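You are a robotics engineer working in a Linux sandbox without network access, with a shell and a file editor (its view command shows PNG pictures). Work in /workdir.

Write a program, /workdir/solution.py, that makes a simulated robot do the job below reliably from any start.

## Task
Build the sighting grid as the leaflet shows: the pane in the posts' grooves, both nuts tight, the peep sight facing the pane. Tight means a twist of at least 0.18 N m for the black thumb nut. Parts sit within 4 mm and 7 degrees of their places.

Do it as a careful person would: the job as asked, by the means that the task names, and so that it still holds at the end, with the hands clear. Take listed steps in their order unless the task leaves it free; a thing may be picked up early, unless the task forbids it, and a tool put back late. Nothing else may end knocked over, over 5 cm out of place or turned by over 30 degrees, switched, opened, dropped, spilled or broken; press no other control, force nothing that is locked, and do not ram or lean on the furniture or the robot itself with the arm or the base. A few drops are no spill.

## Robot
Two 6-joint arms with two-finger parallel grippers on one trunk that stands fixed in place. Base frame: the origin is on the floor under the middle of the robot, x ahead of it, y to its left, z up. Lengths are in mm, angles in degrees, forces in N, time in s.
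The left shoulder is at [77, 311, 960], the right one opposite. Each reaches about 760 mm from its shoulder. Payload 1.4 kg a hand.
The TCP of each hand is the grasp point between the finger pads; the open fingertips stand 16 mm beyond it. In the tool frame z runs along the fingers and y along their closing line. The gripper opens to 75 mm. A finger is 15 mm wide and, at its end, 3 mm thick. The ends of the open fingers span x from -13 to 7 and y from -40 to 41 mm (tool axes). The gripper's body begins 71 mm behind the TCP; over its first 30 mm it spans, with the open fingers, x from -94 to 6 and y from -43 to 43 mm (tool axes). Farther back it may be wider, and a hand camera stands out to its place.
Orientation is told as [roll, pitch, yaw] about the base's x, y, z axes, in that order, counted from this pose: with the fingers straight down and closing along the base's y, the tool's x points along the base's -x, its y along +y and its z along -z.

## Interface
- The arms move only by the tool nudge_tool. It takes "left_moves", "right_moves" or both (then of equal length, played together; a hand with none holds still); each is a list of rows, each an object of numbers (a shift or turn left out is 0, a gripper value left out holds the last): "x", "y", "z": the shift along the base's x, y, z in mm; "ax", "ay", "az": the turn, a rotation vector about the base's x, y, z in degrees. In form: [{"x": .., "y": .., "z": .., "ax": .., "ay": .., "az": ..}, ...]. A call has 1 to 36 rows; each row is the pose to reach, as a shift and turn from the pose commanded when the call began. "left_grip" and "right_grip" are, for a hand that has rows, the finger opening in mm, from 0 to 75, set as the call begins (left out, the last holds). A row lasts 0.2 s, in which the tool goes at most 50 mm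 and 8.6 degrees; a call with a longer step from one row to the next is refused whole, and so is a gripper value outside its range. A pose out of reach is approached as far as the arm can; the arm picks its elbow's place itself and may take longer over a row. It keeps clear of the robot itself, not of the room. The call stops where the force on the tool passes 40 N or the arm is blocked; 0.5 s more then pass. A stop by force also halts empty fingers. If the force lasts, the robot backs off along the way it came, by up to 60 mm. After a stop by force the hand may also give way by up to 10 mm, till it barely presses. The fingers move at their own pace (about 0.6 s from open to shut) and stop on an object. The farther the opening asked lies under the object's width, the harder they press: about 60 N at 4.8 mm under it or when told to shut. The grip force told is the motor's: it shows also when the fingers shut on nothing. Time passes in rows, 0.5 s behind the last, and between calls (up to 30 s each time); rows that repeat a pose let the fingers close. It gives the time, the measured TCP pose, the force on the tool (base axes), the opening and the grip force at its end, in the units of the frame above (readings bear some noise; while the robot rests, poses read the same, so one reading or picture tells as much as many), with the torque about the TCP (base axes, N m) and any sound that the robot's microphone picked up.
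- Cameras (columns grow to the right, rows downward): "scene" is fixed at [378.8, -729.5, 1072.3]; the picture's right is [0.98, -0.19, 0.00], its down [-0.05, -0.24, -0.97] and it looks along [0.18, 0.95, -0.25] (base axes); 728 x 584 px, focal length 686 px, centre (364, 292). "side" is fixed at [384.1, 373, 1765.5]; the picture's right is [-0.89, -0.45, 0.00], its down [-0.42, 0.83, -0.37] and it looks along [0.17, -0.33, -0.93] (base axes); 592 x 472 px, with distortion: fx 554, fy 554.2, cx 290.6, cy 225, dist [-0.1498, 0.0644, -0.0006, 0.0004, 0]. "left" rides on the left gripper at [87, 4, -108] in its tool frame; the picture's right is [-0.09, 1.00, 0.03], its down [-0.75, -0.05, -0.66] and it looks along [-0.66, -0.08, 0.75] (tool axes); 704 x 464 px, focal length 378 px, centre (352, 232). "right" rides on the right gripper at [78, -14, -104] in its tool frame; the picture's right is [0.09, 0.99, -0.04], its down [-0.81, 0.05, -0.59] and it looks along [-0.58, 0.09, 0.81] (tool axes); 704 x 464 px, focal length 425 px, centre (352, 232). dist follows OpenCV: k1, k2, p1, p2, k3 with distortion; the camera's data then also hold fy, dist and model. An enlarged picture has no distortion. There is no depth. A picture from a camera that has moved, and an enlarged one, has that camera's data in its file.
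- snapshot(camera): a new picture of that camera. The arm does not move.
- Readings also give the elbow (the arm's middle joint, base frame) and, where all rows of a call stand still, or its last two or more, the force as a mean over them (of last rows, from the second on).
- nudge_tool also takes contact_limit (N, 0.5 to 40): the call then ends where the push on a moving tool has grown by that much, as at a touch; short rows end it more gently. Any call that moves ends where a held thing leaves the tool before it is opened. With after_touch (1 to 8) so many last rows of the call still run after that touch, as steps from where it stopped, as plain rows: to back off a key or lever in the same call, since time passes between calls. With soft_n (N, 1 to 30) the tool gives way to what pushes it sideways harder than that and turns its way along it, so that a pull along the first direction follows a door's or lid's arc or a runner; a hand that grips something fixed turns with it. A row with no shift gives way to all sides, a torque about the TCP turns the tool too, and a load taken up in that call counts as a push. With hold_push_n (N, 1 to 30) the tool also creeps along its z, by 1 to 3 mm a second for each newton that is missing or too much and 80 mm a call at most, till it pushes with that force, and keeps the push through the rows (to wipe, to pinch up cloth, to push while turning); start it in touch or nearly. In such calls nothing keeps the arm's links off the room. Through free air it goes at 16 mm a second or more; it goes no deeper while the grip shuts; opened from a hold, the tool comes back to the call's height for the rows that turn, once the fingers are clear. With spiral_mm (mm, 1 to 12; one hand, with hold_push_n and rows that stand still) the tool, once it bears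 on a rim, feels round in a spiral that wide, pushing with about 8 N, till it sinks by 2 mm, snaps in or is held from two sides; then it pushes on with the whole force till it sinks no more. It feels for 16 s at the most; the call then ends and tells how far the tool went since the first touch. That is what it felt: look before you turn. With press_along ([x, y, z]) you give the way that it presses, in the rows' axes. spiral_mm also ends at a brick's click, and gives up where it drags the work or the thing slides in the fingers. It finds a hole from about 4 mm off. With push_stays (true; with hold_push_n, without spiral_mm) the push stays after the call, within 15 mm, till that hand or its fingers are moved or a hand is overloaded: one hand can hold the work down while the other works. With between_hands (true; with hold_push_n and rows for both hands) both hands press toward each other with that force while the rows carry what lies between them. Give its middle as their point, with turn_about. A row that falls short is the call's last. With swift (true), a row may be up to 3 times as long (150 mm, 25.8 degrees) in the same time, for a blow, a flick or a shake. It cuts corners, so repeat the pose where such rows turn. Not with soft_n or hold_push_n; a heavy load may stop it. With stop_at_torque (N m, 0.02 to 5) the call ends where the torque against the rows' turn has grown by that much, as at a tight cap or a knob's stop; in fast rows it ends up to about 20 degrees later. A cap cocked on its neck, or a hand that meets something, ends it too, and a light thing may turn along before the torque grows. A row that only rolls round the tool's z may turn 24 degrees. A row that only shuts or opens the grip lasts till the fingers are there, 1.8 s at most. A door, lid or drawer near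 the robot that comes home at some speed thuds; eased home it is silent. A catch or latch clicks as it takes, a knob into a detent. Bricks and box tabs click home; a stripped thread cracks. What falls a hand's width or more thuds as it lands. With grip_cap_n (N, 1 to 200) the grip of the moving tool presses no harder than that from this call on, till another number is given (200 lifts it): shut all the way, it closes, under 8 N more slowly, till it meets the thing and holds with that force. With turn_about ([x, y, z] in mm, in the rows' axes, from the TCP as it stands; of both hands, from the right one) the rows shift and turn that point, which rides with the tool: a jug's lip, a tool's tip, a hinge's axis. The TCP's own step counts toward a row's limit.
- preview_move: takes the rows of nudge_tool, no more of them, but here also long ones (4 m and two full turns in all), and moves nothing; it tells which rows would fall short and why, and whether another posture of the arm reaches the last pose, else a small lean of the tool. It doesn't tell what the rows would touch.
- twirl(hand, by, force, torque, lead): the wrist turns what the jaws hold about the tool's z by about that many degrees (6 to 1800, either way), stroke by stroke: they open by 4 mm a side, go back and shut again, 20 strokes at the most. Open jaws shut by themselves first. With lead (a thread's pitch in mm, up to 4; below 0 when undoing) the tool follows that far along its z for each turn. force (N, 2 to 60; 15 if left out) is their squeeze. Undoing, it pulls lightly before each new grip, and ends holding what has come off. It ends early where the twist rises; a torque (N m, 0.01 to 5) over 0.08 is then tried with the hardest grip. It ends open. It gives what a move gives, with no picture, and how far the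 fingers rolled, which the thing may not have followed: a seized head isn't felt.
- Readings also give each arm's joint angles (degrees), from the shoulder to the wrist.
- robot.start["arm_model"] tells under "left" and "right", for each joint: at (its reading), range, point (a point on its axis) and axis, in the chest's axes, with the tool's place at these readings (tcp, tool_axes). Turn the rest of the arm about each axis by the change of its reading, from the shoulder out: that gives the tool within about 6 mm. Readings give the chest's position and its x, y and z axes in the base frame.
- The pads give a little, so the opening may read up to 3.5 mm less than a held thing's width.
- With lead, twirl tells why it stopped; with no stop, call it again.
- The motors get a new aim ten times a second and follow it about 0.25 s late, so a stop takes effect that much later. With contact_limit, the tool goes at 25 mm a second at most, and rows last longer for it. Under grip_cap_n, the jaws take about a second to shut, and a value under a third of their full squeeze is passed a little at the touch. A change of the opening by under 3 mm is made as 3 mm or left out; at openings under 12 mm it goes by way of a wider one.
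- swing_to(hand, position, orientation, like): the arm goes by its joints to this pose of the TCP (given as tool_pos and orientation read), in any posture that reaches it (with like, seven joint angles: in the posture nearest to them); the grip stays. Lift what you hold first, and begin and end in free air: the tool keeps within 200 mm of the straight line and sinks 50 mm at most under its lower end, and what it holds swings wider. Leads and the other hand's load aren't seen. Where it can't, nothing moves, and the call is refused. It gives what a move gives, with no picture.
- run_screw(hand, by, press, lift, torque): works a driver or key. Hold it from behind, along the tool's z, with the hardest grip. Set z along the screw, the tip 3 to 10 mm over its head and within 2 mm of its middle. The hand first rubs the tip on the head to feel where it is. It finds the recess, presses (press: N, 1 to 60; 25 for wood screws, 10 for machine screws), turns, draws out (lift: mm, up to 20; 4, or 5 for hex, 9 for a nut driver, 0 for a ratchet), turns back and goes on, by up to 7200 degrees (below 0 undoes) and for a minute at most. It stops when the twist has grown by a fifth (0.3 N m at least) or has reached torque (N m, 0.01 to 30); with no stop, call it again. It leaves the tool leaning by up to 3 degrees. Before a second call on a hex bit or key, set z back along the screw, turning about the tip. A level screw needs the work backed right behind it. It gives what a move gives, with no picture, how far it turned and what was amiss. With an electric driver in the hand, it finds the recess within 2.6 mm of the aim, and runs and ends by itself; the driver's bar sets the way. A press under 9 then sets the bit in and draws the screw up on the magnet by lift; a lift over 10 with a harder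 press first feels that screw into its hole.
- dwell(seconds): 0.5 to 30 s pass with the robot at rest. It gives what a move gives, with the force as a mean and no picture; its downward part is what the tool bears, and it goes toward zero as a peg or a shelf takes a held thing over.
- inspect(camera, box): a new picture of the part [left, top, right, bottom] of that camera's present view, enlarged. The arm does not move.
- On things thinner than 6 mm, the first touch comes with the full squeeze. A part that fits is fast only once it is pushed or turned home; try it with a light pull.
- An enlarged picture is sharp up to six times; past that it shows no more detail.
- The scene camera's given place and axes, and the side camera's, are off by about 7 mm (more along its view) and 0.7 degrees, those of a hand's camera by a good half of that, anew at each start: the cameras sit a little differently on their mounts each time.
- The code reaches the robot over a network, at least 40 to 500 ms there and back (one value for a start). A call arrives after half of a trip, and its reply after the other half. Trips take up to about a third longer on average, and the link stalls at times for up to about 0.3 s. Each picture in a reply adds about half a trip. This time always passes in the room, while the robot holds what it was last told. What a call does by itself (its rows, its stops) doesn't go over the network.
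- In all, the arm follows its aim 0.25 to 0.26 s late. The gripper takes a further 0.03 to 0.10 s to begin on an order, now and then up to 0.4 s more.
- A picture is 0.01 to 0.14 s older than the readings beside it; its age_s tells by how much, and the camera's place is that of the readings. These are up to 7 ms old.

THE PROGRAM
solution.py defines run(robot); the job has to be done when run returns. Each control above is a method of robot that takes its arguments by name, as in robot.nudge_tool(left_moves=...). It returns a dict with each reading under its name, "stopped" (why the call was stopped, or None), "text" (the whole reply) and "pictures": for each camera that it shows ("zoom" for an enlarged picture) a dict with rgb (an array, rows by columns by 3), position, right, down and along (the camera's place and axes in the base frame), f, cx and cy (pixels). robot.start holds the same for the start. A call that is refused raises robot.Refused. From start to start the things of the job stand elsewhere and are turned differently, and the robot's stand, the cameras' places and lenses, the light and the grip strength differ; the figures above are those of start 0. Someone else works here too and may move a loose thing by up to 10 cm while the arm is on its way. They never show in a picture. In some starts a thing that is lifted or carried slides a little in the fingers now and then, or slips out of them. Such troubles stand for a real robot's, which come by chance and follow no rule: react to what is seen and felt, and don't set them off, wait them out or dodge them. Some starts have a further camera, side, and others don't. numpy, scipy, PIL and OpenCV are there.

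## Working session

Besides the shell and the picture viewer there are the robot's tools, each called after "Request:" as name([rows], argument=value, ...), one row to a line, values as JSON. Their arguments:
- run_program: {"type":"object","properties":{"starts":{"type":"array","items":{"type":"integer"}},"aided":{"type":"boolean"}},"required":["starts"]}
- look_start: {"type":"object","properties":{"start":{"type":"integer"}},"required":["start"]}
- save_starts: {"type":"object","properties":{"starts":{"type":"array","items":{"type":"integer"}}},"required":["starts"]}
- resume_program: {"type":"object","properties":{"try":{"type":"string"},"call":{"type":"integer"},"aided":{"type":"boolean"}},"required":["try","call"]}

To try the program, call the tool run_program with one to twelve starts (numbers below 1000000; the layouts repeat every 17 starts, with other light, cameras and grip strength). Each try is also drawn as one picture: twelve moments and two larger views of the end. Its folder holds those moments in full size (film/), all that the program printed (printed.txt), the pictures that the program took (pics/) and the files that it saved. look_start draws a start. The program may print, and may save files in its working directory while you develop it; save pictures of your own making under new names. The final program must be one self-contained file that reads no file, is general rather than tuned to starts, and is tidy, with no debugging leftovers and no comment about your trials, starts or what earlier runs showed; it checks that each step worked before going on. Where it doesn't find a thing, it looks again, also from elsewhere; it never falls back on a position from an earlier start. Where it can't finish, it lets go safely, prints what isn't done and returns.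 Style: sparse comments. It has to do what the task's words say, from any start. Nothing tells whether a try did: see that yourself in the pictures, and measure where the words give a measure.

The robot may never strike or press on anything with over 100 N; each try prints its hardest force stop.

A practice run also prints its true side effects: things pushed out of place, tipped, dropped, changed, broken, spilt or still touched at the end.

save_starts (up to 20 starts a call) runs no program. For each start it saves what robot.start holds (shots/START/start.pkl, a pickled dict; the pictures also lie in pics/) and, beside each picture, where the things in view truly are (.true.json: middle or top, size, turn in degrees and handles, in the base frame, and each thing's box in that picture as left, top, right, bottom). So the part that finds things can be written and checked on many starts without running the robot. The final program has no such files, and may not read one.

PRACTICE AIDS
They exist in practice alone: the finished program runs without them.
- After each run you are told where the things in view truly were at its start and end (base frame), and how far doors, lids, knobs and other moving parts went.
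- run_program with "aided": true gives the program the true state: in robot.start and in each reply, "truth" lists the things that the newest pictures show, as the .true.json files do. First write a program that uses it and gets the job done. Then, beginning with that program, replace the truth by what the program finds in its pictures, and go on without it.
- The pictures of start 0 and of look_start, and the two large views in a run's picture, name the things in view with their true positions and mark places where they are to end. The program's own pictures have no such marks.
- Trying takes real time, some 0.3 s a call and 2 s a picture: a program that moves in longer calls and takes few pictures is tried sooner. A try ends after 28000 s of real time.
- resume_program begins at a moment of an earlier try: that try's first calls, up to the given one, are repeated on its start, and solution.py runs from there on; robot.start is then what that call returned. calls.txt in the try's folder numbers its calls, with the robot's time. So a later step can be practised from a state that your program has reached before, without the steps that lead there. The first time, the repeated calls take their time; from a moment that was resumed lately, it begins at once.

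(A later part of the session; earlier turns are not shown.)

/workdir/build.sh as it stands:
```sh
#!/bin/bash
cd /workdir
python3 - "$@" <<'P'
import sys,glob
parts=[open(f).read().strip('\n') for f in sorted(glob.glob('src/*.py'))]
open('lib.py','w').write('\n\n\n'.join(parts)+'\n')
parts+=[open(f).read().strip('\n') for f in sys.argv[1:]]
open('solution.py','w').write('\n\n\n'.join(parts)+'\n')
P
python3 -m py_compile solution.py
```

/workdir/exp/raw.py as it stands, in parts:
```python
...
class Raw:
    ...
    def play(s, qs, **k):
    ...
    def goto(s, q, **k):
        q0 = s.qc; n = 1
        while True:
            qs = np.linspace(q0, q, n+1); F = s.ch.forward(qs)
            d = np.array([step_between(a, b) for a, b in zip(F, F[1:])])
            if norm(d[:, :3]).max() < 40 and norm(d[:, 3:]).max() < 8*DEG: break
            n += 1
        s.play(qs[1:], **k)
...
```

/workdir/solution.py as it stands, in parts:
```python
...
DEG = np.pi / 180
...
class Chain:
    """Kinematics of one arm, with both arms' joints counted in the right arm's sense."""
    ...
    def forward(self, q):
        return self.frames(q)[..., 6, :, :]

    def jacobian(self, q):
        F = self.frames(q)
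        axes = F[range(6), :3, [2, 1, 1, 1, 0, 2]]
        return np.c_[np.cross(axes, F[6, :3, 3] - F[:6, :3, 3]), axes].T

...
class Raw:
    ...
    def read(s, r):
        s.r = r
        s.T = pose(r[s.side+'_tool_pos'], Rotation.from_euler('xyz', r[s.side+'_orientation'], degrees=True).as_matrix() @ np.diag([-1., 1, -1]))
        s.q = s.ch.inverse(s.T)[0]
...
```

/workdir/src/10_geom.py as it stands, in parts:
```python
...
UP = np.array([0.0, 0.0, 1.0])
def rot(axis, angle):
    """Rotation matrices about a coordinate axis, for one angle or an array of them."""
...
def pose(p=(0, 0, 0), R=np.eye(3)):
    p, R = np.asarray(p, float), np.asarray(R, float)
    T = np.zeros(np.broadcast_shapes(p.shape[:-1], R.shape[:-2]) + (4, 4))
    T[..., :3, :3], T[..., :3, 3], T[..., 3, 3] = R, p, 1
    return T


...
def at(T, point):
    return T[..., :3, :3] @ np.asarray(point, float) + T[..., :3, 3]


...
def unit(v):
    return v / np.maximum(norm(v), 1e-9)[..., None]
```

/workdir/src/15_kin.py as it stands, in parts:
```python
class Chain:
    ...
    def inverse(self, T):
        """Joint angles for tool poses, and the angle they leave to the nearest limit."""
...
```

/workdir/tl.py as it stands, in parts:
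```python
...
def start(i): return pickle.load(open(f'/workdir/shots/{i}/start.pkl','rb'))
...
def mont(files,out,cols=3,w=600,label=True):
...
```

Request:
run_program(starts=[1,13], aided=true)

```text
start 1: the program ran to its end; ended at 170 s after 144 calls; force stops 0; side effects: none; picture: runs/008_start1/film.png
truly, at the start (base frame, mm): grid frame base middle [432.0, 0.0, 746.0], turned -97.0 degrees; grooved post middle [365.0, 156.0, 818.0], turned 165.0 degrees; grooved post middle [427.0, 152.0, 818.0], turned 9.0 degrees; grid pane middle [448.0, -192.0, 793.0], turned -16.0 degrees; top rail middle [263.0, -72.0, 743.0], turned -90.0 degrees; sight stem middle [257.0, 134.0, 762.0], turned 79.0 degrees; peep sight middle [230.0, 59.0, 757.0], turned -57.0 degrees; black thumb nut middle [342.0, -300.0, 743.0], turned 54.0 degrees; black thumb nut middle [228.0, -233.0, 743.0], turned -17.0 degrees; post holder middle [427.0, 152.0, 746.0], turned -93.0 degrees; pane holder middle [448.0, -190.0, 747.0], turned -106.0 degrees; wooden palm middle [454.0, 304.0, 783.0], turned -126.0 degrees; thick thumb middle [280.0, 362.0, 763.0], turned -73.0 degrees; brass column middle [451.0, -377.0, 812.0], turned -85.0 degrees; prism arm middle [257.0, -380.0, 750.0], turned -130.0 degrees; column holder middle [451.0, -377.0, 749.0], turned -85.0 degrees
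truly, at the end (base frame, mm): grid frame base middle [432.0, 0.0, 746.0], turned -97.0 degrees; grooved post middle [365.0, 156.0, 818.0], turned 165.0 degrees; grooved post middle [427.0, 152.0, 818.0], turned 9.0 degrees; grid pane middle [448.0, -192.0, 793.0], turned -16.0 degrees; top rail middle [263.0, -72.0, 743.0], turned -90.0 degrees; sight stem middle [257.0, 134.0, 762.0], turned 79.0 degrees; peep sight middle [230.0, 59.0, 757.0], turned -57.0 degrees; black thumb nut middle [342.0, -300.0, 743.0], turned 54.0 degrees; black thumb nut middle [228.0, -233.0, 743.0], turned -17.0 degrees; thick thumb middle [280.0, 362.0, 763.0], turned -73.0 degrees; prism arm middle [257.0, -380.0, 750.0], turned -130.0 degrees; wrist stand middle [328.0, 510.0, 766.0], turned -78.0 degrees; brass column middle [451.0, -377.0, 812.0], turned -85.0 degrees; column holder middle [451.0, -377.0, 749.0], turned -85.0 degrees; lucida board middle [406.0, -591.0, 763.0], turned -96.0 degrees; long fingertip middle [387.0, 643.0, 772.0], turned -111.0 degrees

start 13: the program ran to its end; ended at 199 s after 144 calls; force stops 0; side effects: none; picture: runs/008_start13/film.png
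truly, at the start (base frame, mm): grid frame base middle [480.0, 27.0, 757.0], turned -92.0 degrees; grooved post middle [375.0, 255.0, 828.0], turned -179.0 degrees; grooved post middle [437.0, 253.0, 828.0], turned -173.0 degrees; grid pane middle [560.0, -140.0, 804.0], turned 4.0 degrees; top rail middle [296.0, -158.0, 753.0], turned 86.0 degrees; sight stem middle [483.0, 191.0, 772.0], turned 160.0 degrees; peep sight middle [288.0, 121.0, 768.0], turned -64.0 degrees; black thumb nut middle [294.0, 206.0, 754.0], turned -142.0 degrees; black thumb nut middle [595.0, 30.0, 754.0], turned 95.0 degrees; thick thumb middle [351.0, 429.0, 774.0], turned -148.0 degrees; brass column middle [467.0, -284.0, 823.0], turned -135.0 degrees; wrist stand middle [485.0, 558.0, 777.0], turned -46.0 degrees; prism arm middle [362.0, -313.0, 760.0], turned -26.0 degrees; column holder middle [467.0, -284.0, 760.0], turned -135.0 degrees; pane holder middle [560.0, -138.0, 758.0], turned -86.0 degrees; long finger joint middle [425.0, 756.0, 781.0], turned -96.0 degrees
truly, at the end (base frame, mm): grid frame base middle [480.0, 27.0, 757.0], turned -92.0 degrees; grooved post middle [375.0, 255.0, 828.0], turned -179.0 degrees; grooved post middle [437.0, 253.0, 828.0], turned -173.0 degrees; grid pane middle [560.0, -140.0, 804.0], turned 4.0 degrees; top rail middle [296.0, -158.0, 753.0], turned 86.0 degrees; sight stem middle [483.0, 191.0, 772.0], turned 160.0 degrees; peep sight middle [288.0, 121.0, 768.0], turned -64.0 degrees; black thumb nut middle [294.0, 206.0, 754.0], turned -142.0 degrees; black thumb nut middle [595.0, 30.0, 754.0], turned 95.0 degrees; thick thumb middle [351.0, 429.0, 774.0], turned -148.0 degrees; prism arm middle [362.0, -313.0, 760.0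], turned -26.0 degrees; brass column middle [467.0, -284.0, 823.0], turned -135.0 degrees; lucida board middle [462.0, -528.0, 774.0], turned -90.0 degrees; wrist stand middle [485.0, 558.0, 777.0], turned -46.0 degrees; column holder middle [467.0, -284.0, 760.0], turned -135.0 degrees; post holder middle [437.0, 253.0, 756.0], turned -92.0 degrees
```

```bash
cd /workdir; cat > tmp/an1.py <<'E'
from solution import *; from tl import *
np.set_printoptions(precision=2,suppress=True,linewidth=200)
for run in ('008_start1','008_start13'):
  D=pickle.load(open(f'runs/{run}/data.pkl','rb'))
  class R: start=D['start']
  for h in ('left','right'):
    a=Raw(R,h); E=[];TAU=[];S=[];E0=[]; qp=a.q
    for k,(qs,r) in enumerate(D['log'][h]):
        a.read(r); e=(qs[-1]-a.q)/DEG
        J=a.ch.jacobian(a.q); tau=J.T@np.r_[np.array(r.get(h+'_mean force',r[h+'_ft_force']))/1000,r[h+'_ft_torque']]
        if len(qs)==2 and k>1: E.append(e);TAU.append(tau);S.append(sg);E0.append(ep)
        else: sg=(qs[-1]-qp)/DEG
        qp=qs[-1]; ep=e
    E,TAU,S,E0=map(np.array,(E,TAU,S,E0))
    print(run,h,'k Nm/rad',-(E*TAU).sum(0)/(E*E).sum(0)/DEG)
    for nm,X in(('first',E0),('later',E)):
      for sgn in(1,-1):
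        M=np.where(S*sgn>3,X,np.nan); print('  ',nm,sgn,'mean',np.nanmean(M,0),'sd',np.nanstd(M,0))
f=sorted(glob.glob('runs/008_start13/pics/*.png'))
mont(f[8:10]+f[10:15]+f[32:37],'tmp/a.png',4,480)
E
PYTHONPATH=. python3 tmp/an1.py
```

```text
Traceback (most recent call last):
  File "/workdir/tmp/an1.py", line 1, in <module>
    from solution import *; from tl import *
    ^^^^^^^^^^^^^^^^^^^^^^
  File "/workdir/solution.py", line 7, in <module>
    import cv2
ModuleNotFoundError: No module named 'cv2'
```

View /workdir/tmp/a.png

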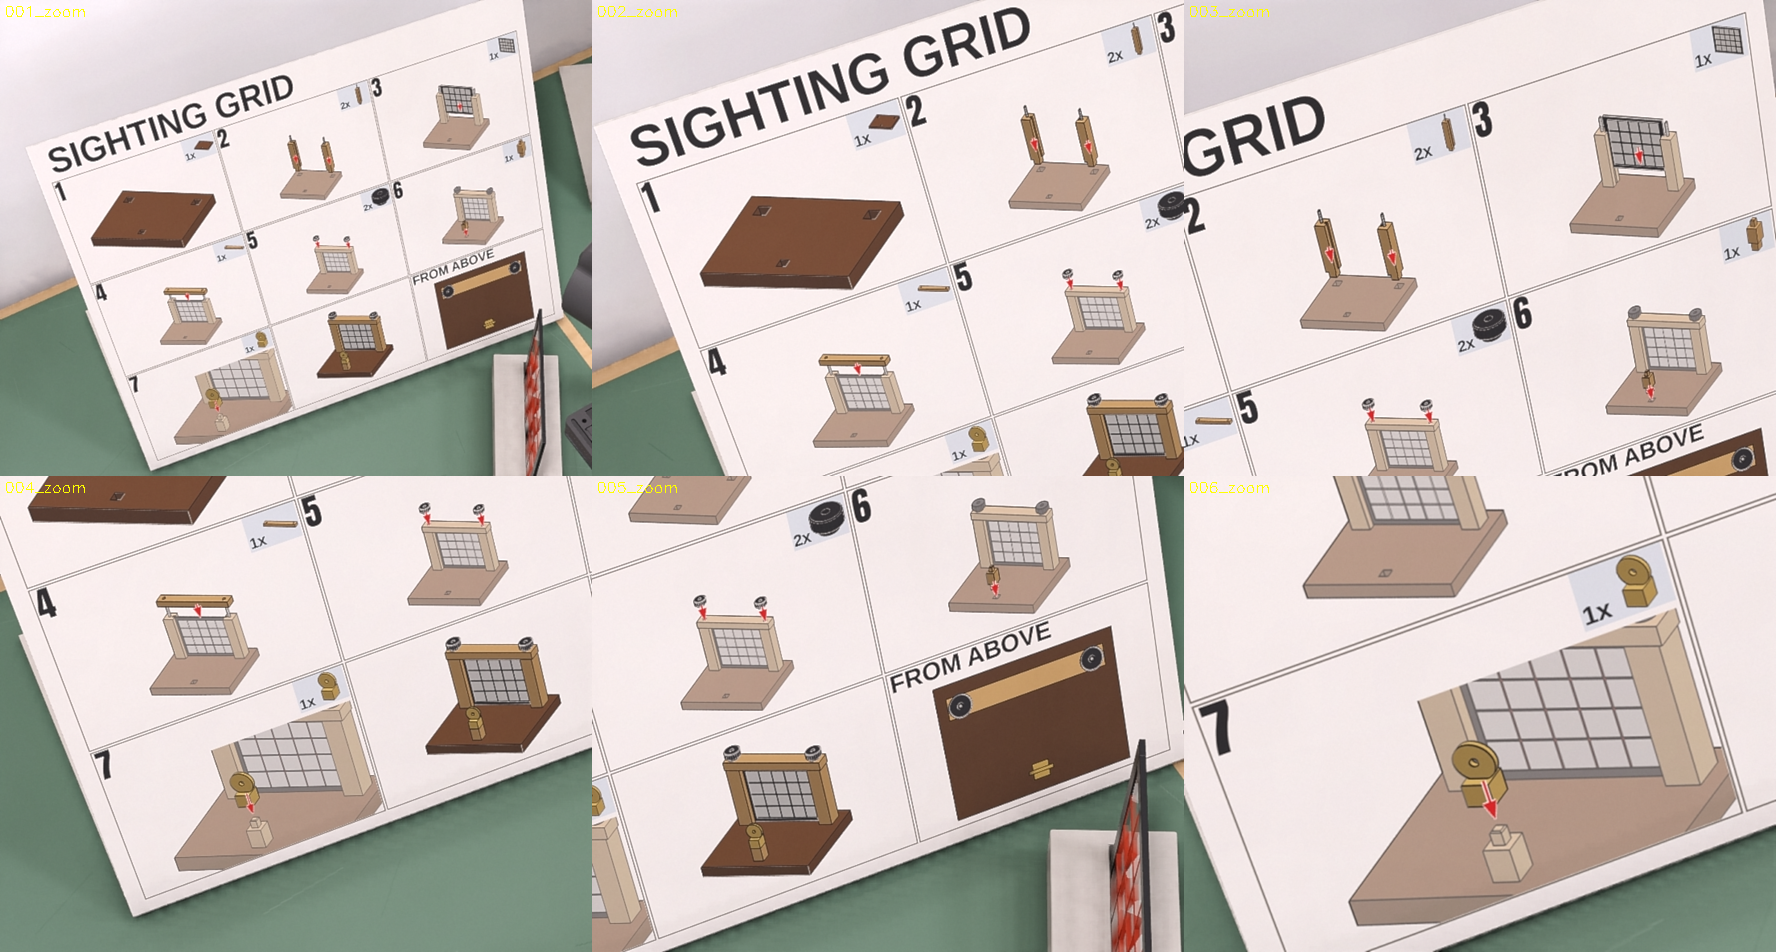

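```bash
cd /workdir; rm tmp/a.png; python3 - < tmp/an1.py
```

```text
008_start1 left k Nm/rad [ 28.38 -39.04 101.23 -73.51  -2.2    8.64]
   first 1 mean [0.57 0.88 1.03 1.47 1.23 2.27] sd [0.2  0.29 0.28 0.61 0.31 0.46]
   first -1 mean [-0.33 -0.85 -1.51 -1.6  -1.45 -2.47] sd [0.14 0.38 0.14 0.76 0.47 0.4 ]
   later 1 mean [0.52 0.86 0.93 0.74 0.81 0.93] sd [0.2  0.3  0.22 0.16 0.15 0.21]
   later -1 mean [-0.3  -0.83 -1.28 -0.91 -0.73 -0.81] sd [0.13 0.37 0.15 0.27 0.18 0.19]
008_start1 right k Nm/rad [ 34.02 -30.56 123.18 -57.25   2.4    2.49]
   first 1 mean [0.48 1.01 0.96 1.16 1.7  2.1 ] sd [0.21 0.19 0.19 0.29 0.58 0.88]
   first -1 mean [-0.37 -1.16 -1.06 -1.44 -1.79 -2.28] sd [0.13 0.4  0.32 0.55 0.81 0.8 ]
   later 1 mean [0.43 0.94 0.87 0.76 1.04 0.81] sd [0.25 0.23 0.3  0.2  0.18 0.14]
   later -1 mean [-0.31 -1.11 -0.93 -0.87 -1.04 -0.7 ] sd [0.15 0.41 0.35 0.25 0.23 0.19]
008_start13 left k Nm/rad [ 30.48 -40.82 109.34 -63.29  -2.49   6.93]
   first 1 mean [0.47 1.02 1.12 1.42 1.2  2.17] sd [0.19 0.3  0.13 0.3  0.35 0.63]
   first -1 mean [-0.34 -0.95 -1.42 -1.67 -1.47 -2.2 ] sd [0.21 0.26 0.5  0.33 0.37 0.59]
   later 1 mean [0.44 0.94 0.97 0.81 0.84 0.75] sd [0.19 0.27 0.12 0.2  0.21 0.21]
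   later -1 mean [-0.31 -0.94 -1.13 -0.95 -0.86 -0.76] sd [0.19 0.27 0.3  0.14 0.2  0.15]
008_start13 right k Nm/rad [ 16.71 -41.45 119.68 -77.07   2.94   7.36]
   first 1 mean [0.19 1.45 0.98 1.42 1.81 2.27] sd [0.15 0.24 0.18 0.48 0.67 0.73]
   first -1 mean [-0.36 -1.43 -1.62 -1.8  -1.74 -2.32] sd [0.14 0.35 0.36 0.73 0.69 0.52]
   later 1 mean [0.12 1.34 0.91 0.92 0.97 0.83] sd [0.17 0.16 0.16 0.2  0.1  0.16]
   later -1 mean [-0.32 -1.38 -1.4  -0.99 -0.98 -0.79] sd [0.15 0.35 0.27 0.18 0.22 0.1 ]
```

View /workdir/tmp/a.png

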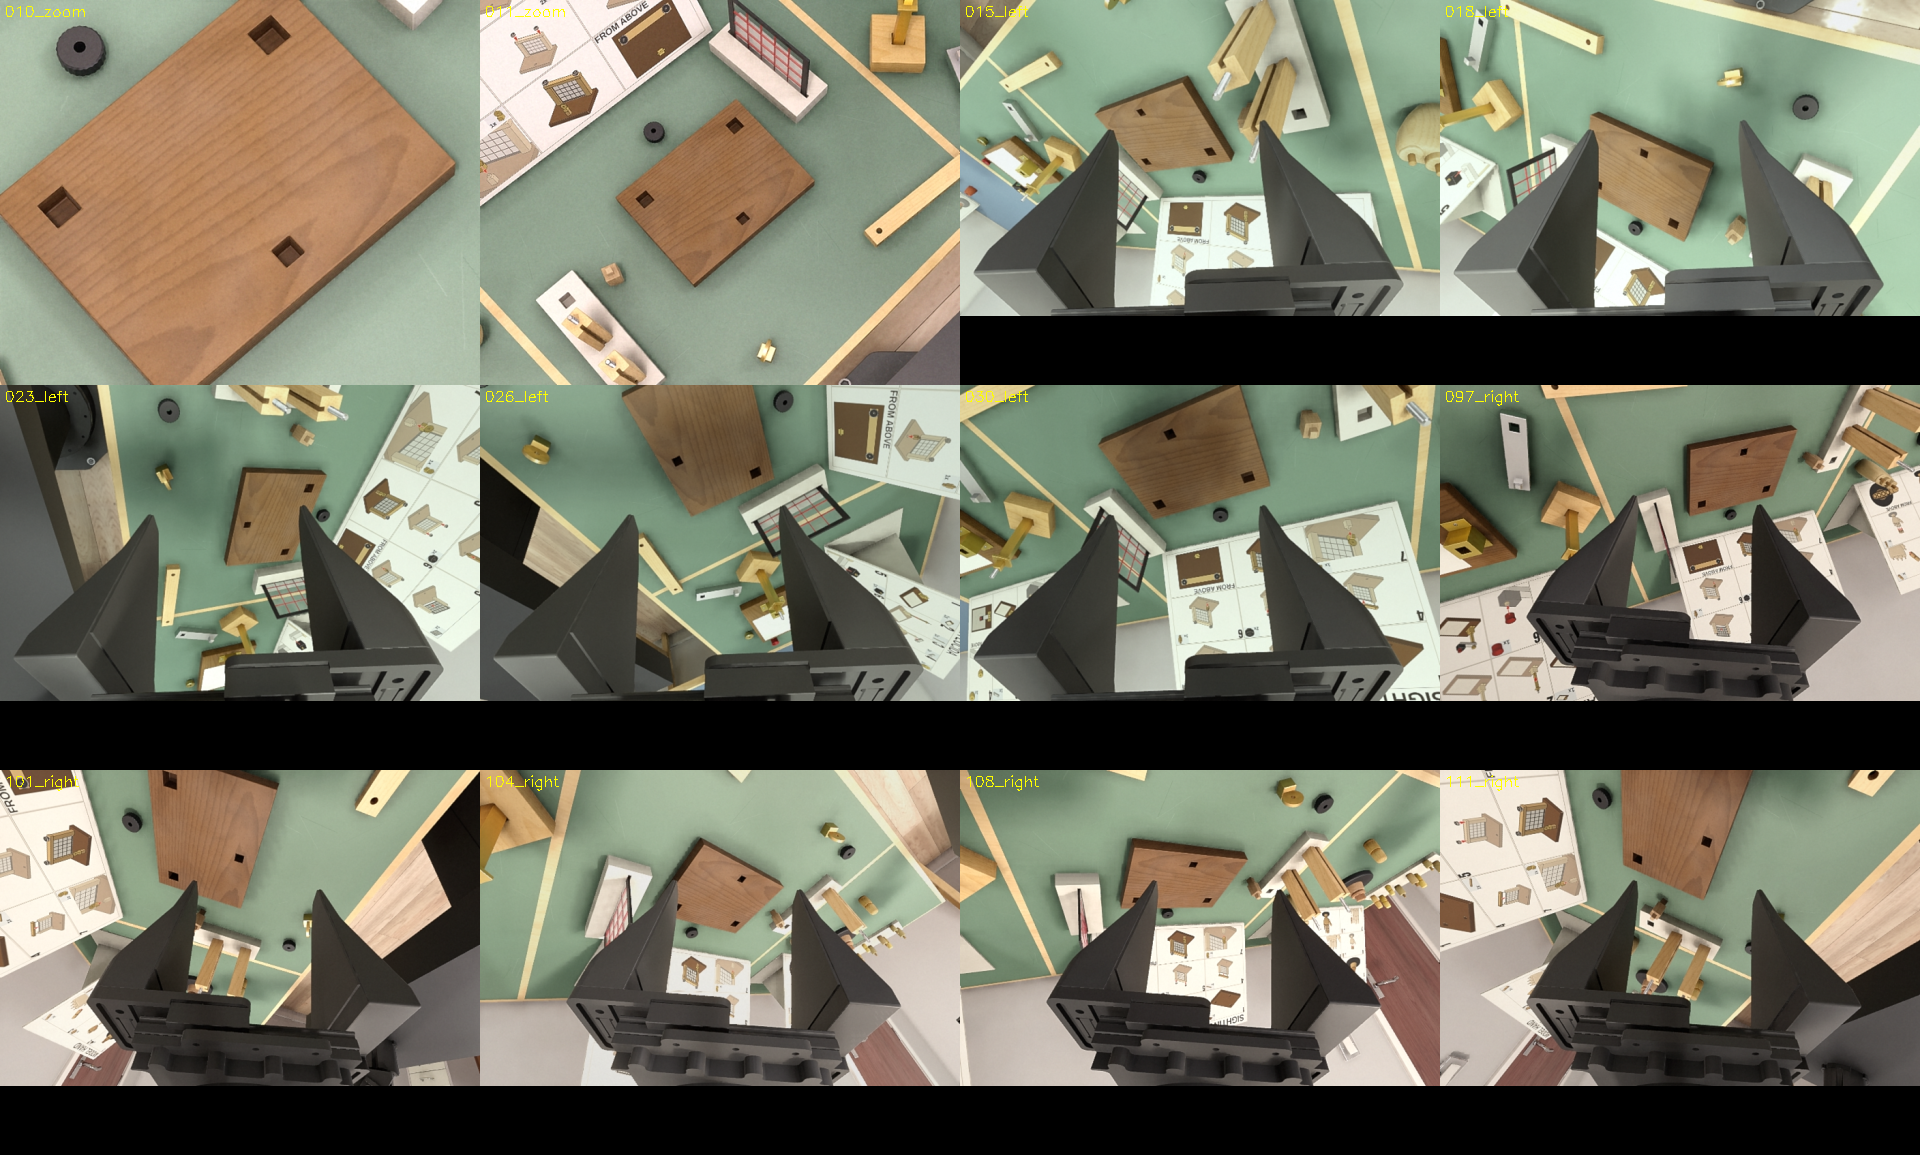

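```bash
cd /workdir
cat > exp/e3.py <<'E'
def run(robot):
    a = Raw(robot, 'right'); p = robot.start['pictures']['scene']; out = []
    def zoom(X, w):
        d = X-p['position']; z = d@p['along']
        u, v = p['cx']+p['f']*(d@p['right'])/z, p['cy']+p['f']*(d@p['down'])/z; h = w*p['f']/z
        out.append((a.q, a.r['right_opening'], robot.inspect(camera='scene', box=[int(x) for x in (u-h, v-.8*h, u+h, v+.8*h)])['pictures']['zoom']))
    X = np.array([380., -200, 940]); v = unit(X-p['position'])
    z = unit(-UP+v*v[2])
    for k, y in enumerate((v, np.cross(z, v))):
        R = np.c_[np.cross(y, z), y, z]
        if k: R = R@rot(2, np.pi)
        q, room = a.ch.inverse(pose(X, R)); print(q/DEG, room)
        for g in ((75,) if k == 0 else (75, 0)):
            a.goto(q, right_grip=g); a.play([q]*4)
            zoom(at(a.T, (-20, 0, -45)), 90); zoom(at(a.T, (-30, 0, -130)), 200)
            out.append((a.q, a.r['right_opening'], robot.snapshot(camera='right')['pictures']['right']))
    pickle.dump(dict(start=robot.start, out=out), open('data.pkl', 'wb'))
E
./build.sh exp/raw.py exp/e3.py
```

```text
(no output)
```

Request:
run_program(starts=[3])

```text
start 3: the program ran to its end; ended at 16 s after 15 calls; force stops 0; side effects: none; picture: runs/009_start3/film.png
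truly, at the start (base frame, mm): grid frame base middle [370.0, 143.0, 757.0], turned -89.0 degrees; grooved post middle [469.0, -97.0, 828.0], turned -126.0 degrees; grooved post middle [419.0, -60.0, 828.0], turned 66.0 degrees; grid pane middle [330.0, 298.0, 804.0], turned 176.0 degrees; top rail middle [218.0, 142.0, 753.0], turned -85.0 degrees; sight stem middle [369.0, 355.0, 772.0], turned 40.0 degrees; peep sight middle [223.0, 341.0, 768.0], turned 115.0 degrees; black thumb nut middle [175.0, 119.0, 754.0], turned 167.0 degrees; black thumb nut middle [267.0, -72.0, 754.0], turned 112.0 degrees; brass column middle [409.0, -214.0, 823.0], turned -58.0 degrees; pane holder middle [330.0, 296.0, 758.0], turned 86.0 degrees; prism arm middle [233.0, -255.0, 760.0], turned -51.0 degrees; column holder middle [409.0, -214.0, 760.0], turned -58.0 degrees; lucida board middle [380.0, -442.0, 774.0], turned -68.0 degrees; wooden palm middle [402.0, 452.0, 793.0], turned -91.0 degrees; thick thumb middle [355.0, 527.0, 774.0], turned -102.0 degrees
truly, at the end (base frame, mm): grid frame base middle [370.0, 143.0, 757.0], turned -89.0 degrees; grooved post middle [469.0, -97.0, 828.0], turned -126.0 degrees; grooved post middle [419.0, -60.0, 828.0], turned 66.0 degrees; grid pane middle [330.0, 298.0, 804.0], turned 176.0 degrees; top rail middle [218.0, 142.0, 753.0], turned -85.0 degrees; sight stem middle [369.0, 355.0, 772.0], turned 40.0 degrees; peep sight middle [223.0, 341.0, 768.0], turned 115.0 degrees; black thumb nut middle [175.0, 119.0, 754.0], turned 167.0 degrees; black thumb nut middle [267.0, -72.0, 754.0], turned 112.0 degrees; brass column middle [409.0, -214.0, 823.0], turned -58.0 degrees; column holder middle [409.0, -214.0, 760.0],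 turned -58.0 degrees; pane holder middle [330.0, 296.0, 758.0], turned 86.0 degrees; post holder middle [419.0, -60.0, 756.0], turned 54.0 degrees; prism arm middle [233.0, -255.0, 760.0], turned -51.0 degrees; wooden palm middle [402.0, 452.0, 793.0], turned -91.0 degrees; lucida board middle [380.0, -442.0, 774.0], turned -68.0 degrees
[18.54647892 27.2687638  80.34910992 76.6004326   8.91003229 25.46414686] 0.1989599843953198
[ 27.56604935  23.97843995  86.89400299  74.69568863   8.1390373
 -55.4486243 ] 0.23220403817284052
```

```bash
cd /workdir; rm -f tmp/a.png; cat > tmp/an2.py <<'E'
from solution import *; from tl import *
D=pickle.load(open(sorted(glob.glob('runs/*_start3/data.pkl'))[-1],'rb')); ch=Chain(D['start'],'right')
ims=[]
for i,ax,(a0,a1,z0,z1),st in ((0,0,(-110,50,-120,30),10),(3,1,(-80,80,-120,30),10),(6,1,(-80,80,-120,30),10),(1,0,(-180,140,-270,30),20),(4,1,(-160,160,-270,30),20)):
    q,op,p=D['out'][i]; T=ch.forward(q); s=600/(a1-a0)
    A,Z=np.meshgrid(np.arange(a0,a1,1/s),np.arange(z0,z1,1/s)); P=np.zeros(A.shape+(3,)); P[...,ax]=A; P[...,2]=Z
    d=P@T[:3,:3].T+T[:3,3]-p['position']; z=d@p['along']
    im=cv2.remap(p['rgb'][...,::-1],(p['cx']+p['f']*(d@p['right'])/z).astype('f4'),(p['cy']+p['f']*(d@p['down'])/z).astype('f4'),1)
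    im=(255*(im/255)**.5).astype('u1'); o=im.copy()
    for a in range(a0,a1,st): cv2.line(o,(int((a-a0)*s),0),(int((a-a0)*s),999),(0,255,255),1)
    for a in range(z0+(10 if st==20 else 0),z1,st): cv2.line(o,(0,int((a-z0)*s)),(999,int((a-z0)*s)),(0,255,255),1)
    im=cv2.addWeighted(im,.7,o,.3,0)
    for a in range(a0,a1,st): cv2.putText(im,str(a),(int((a-a0)*s),10),0,.33,(0,0,255))
    for a in range(z0+(10 if st==20 else 0),z1,st): cv2.putText(im,str(a),(0,int((a-z0)*s)),0,.33,(0,0,255))
    ims.append(im)
ims.append(D['out'][8][2]['rgb'][...,::-1].copy())
mont(ims,'tmp/a.png',3,600)
E
python3 - < tmp/an2.py
```

```text
(no output)
```

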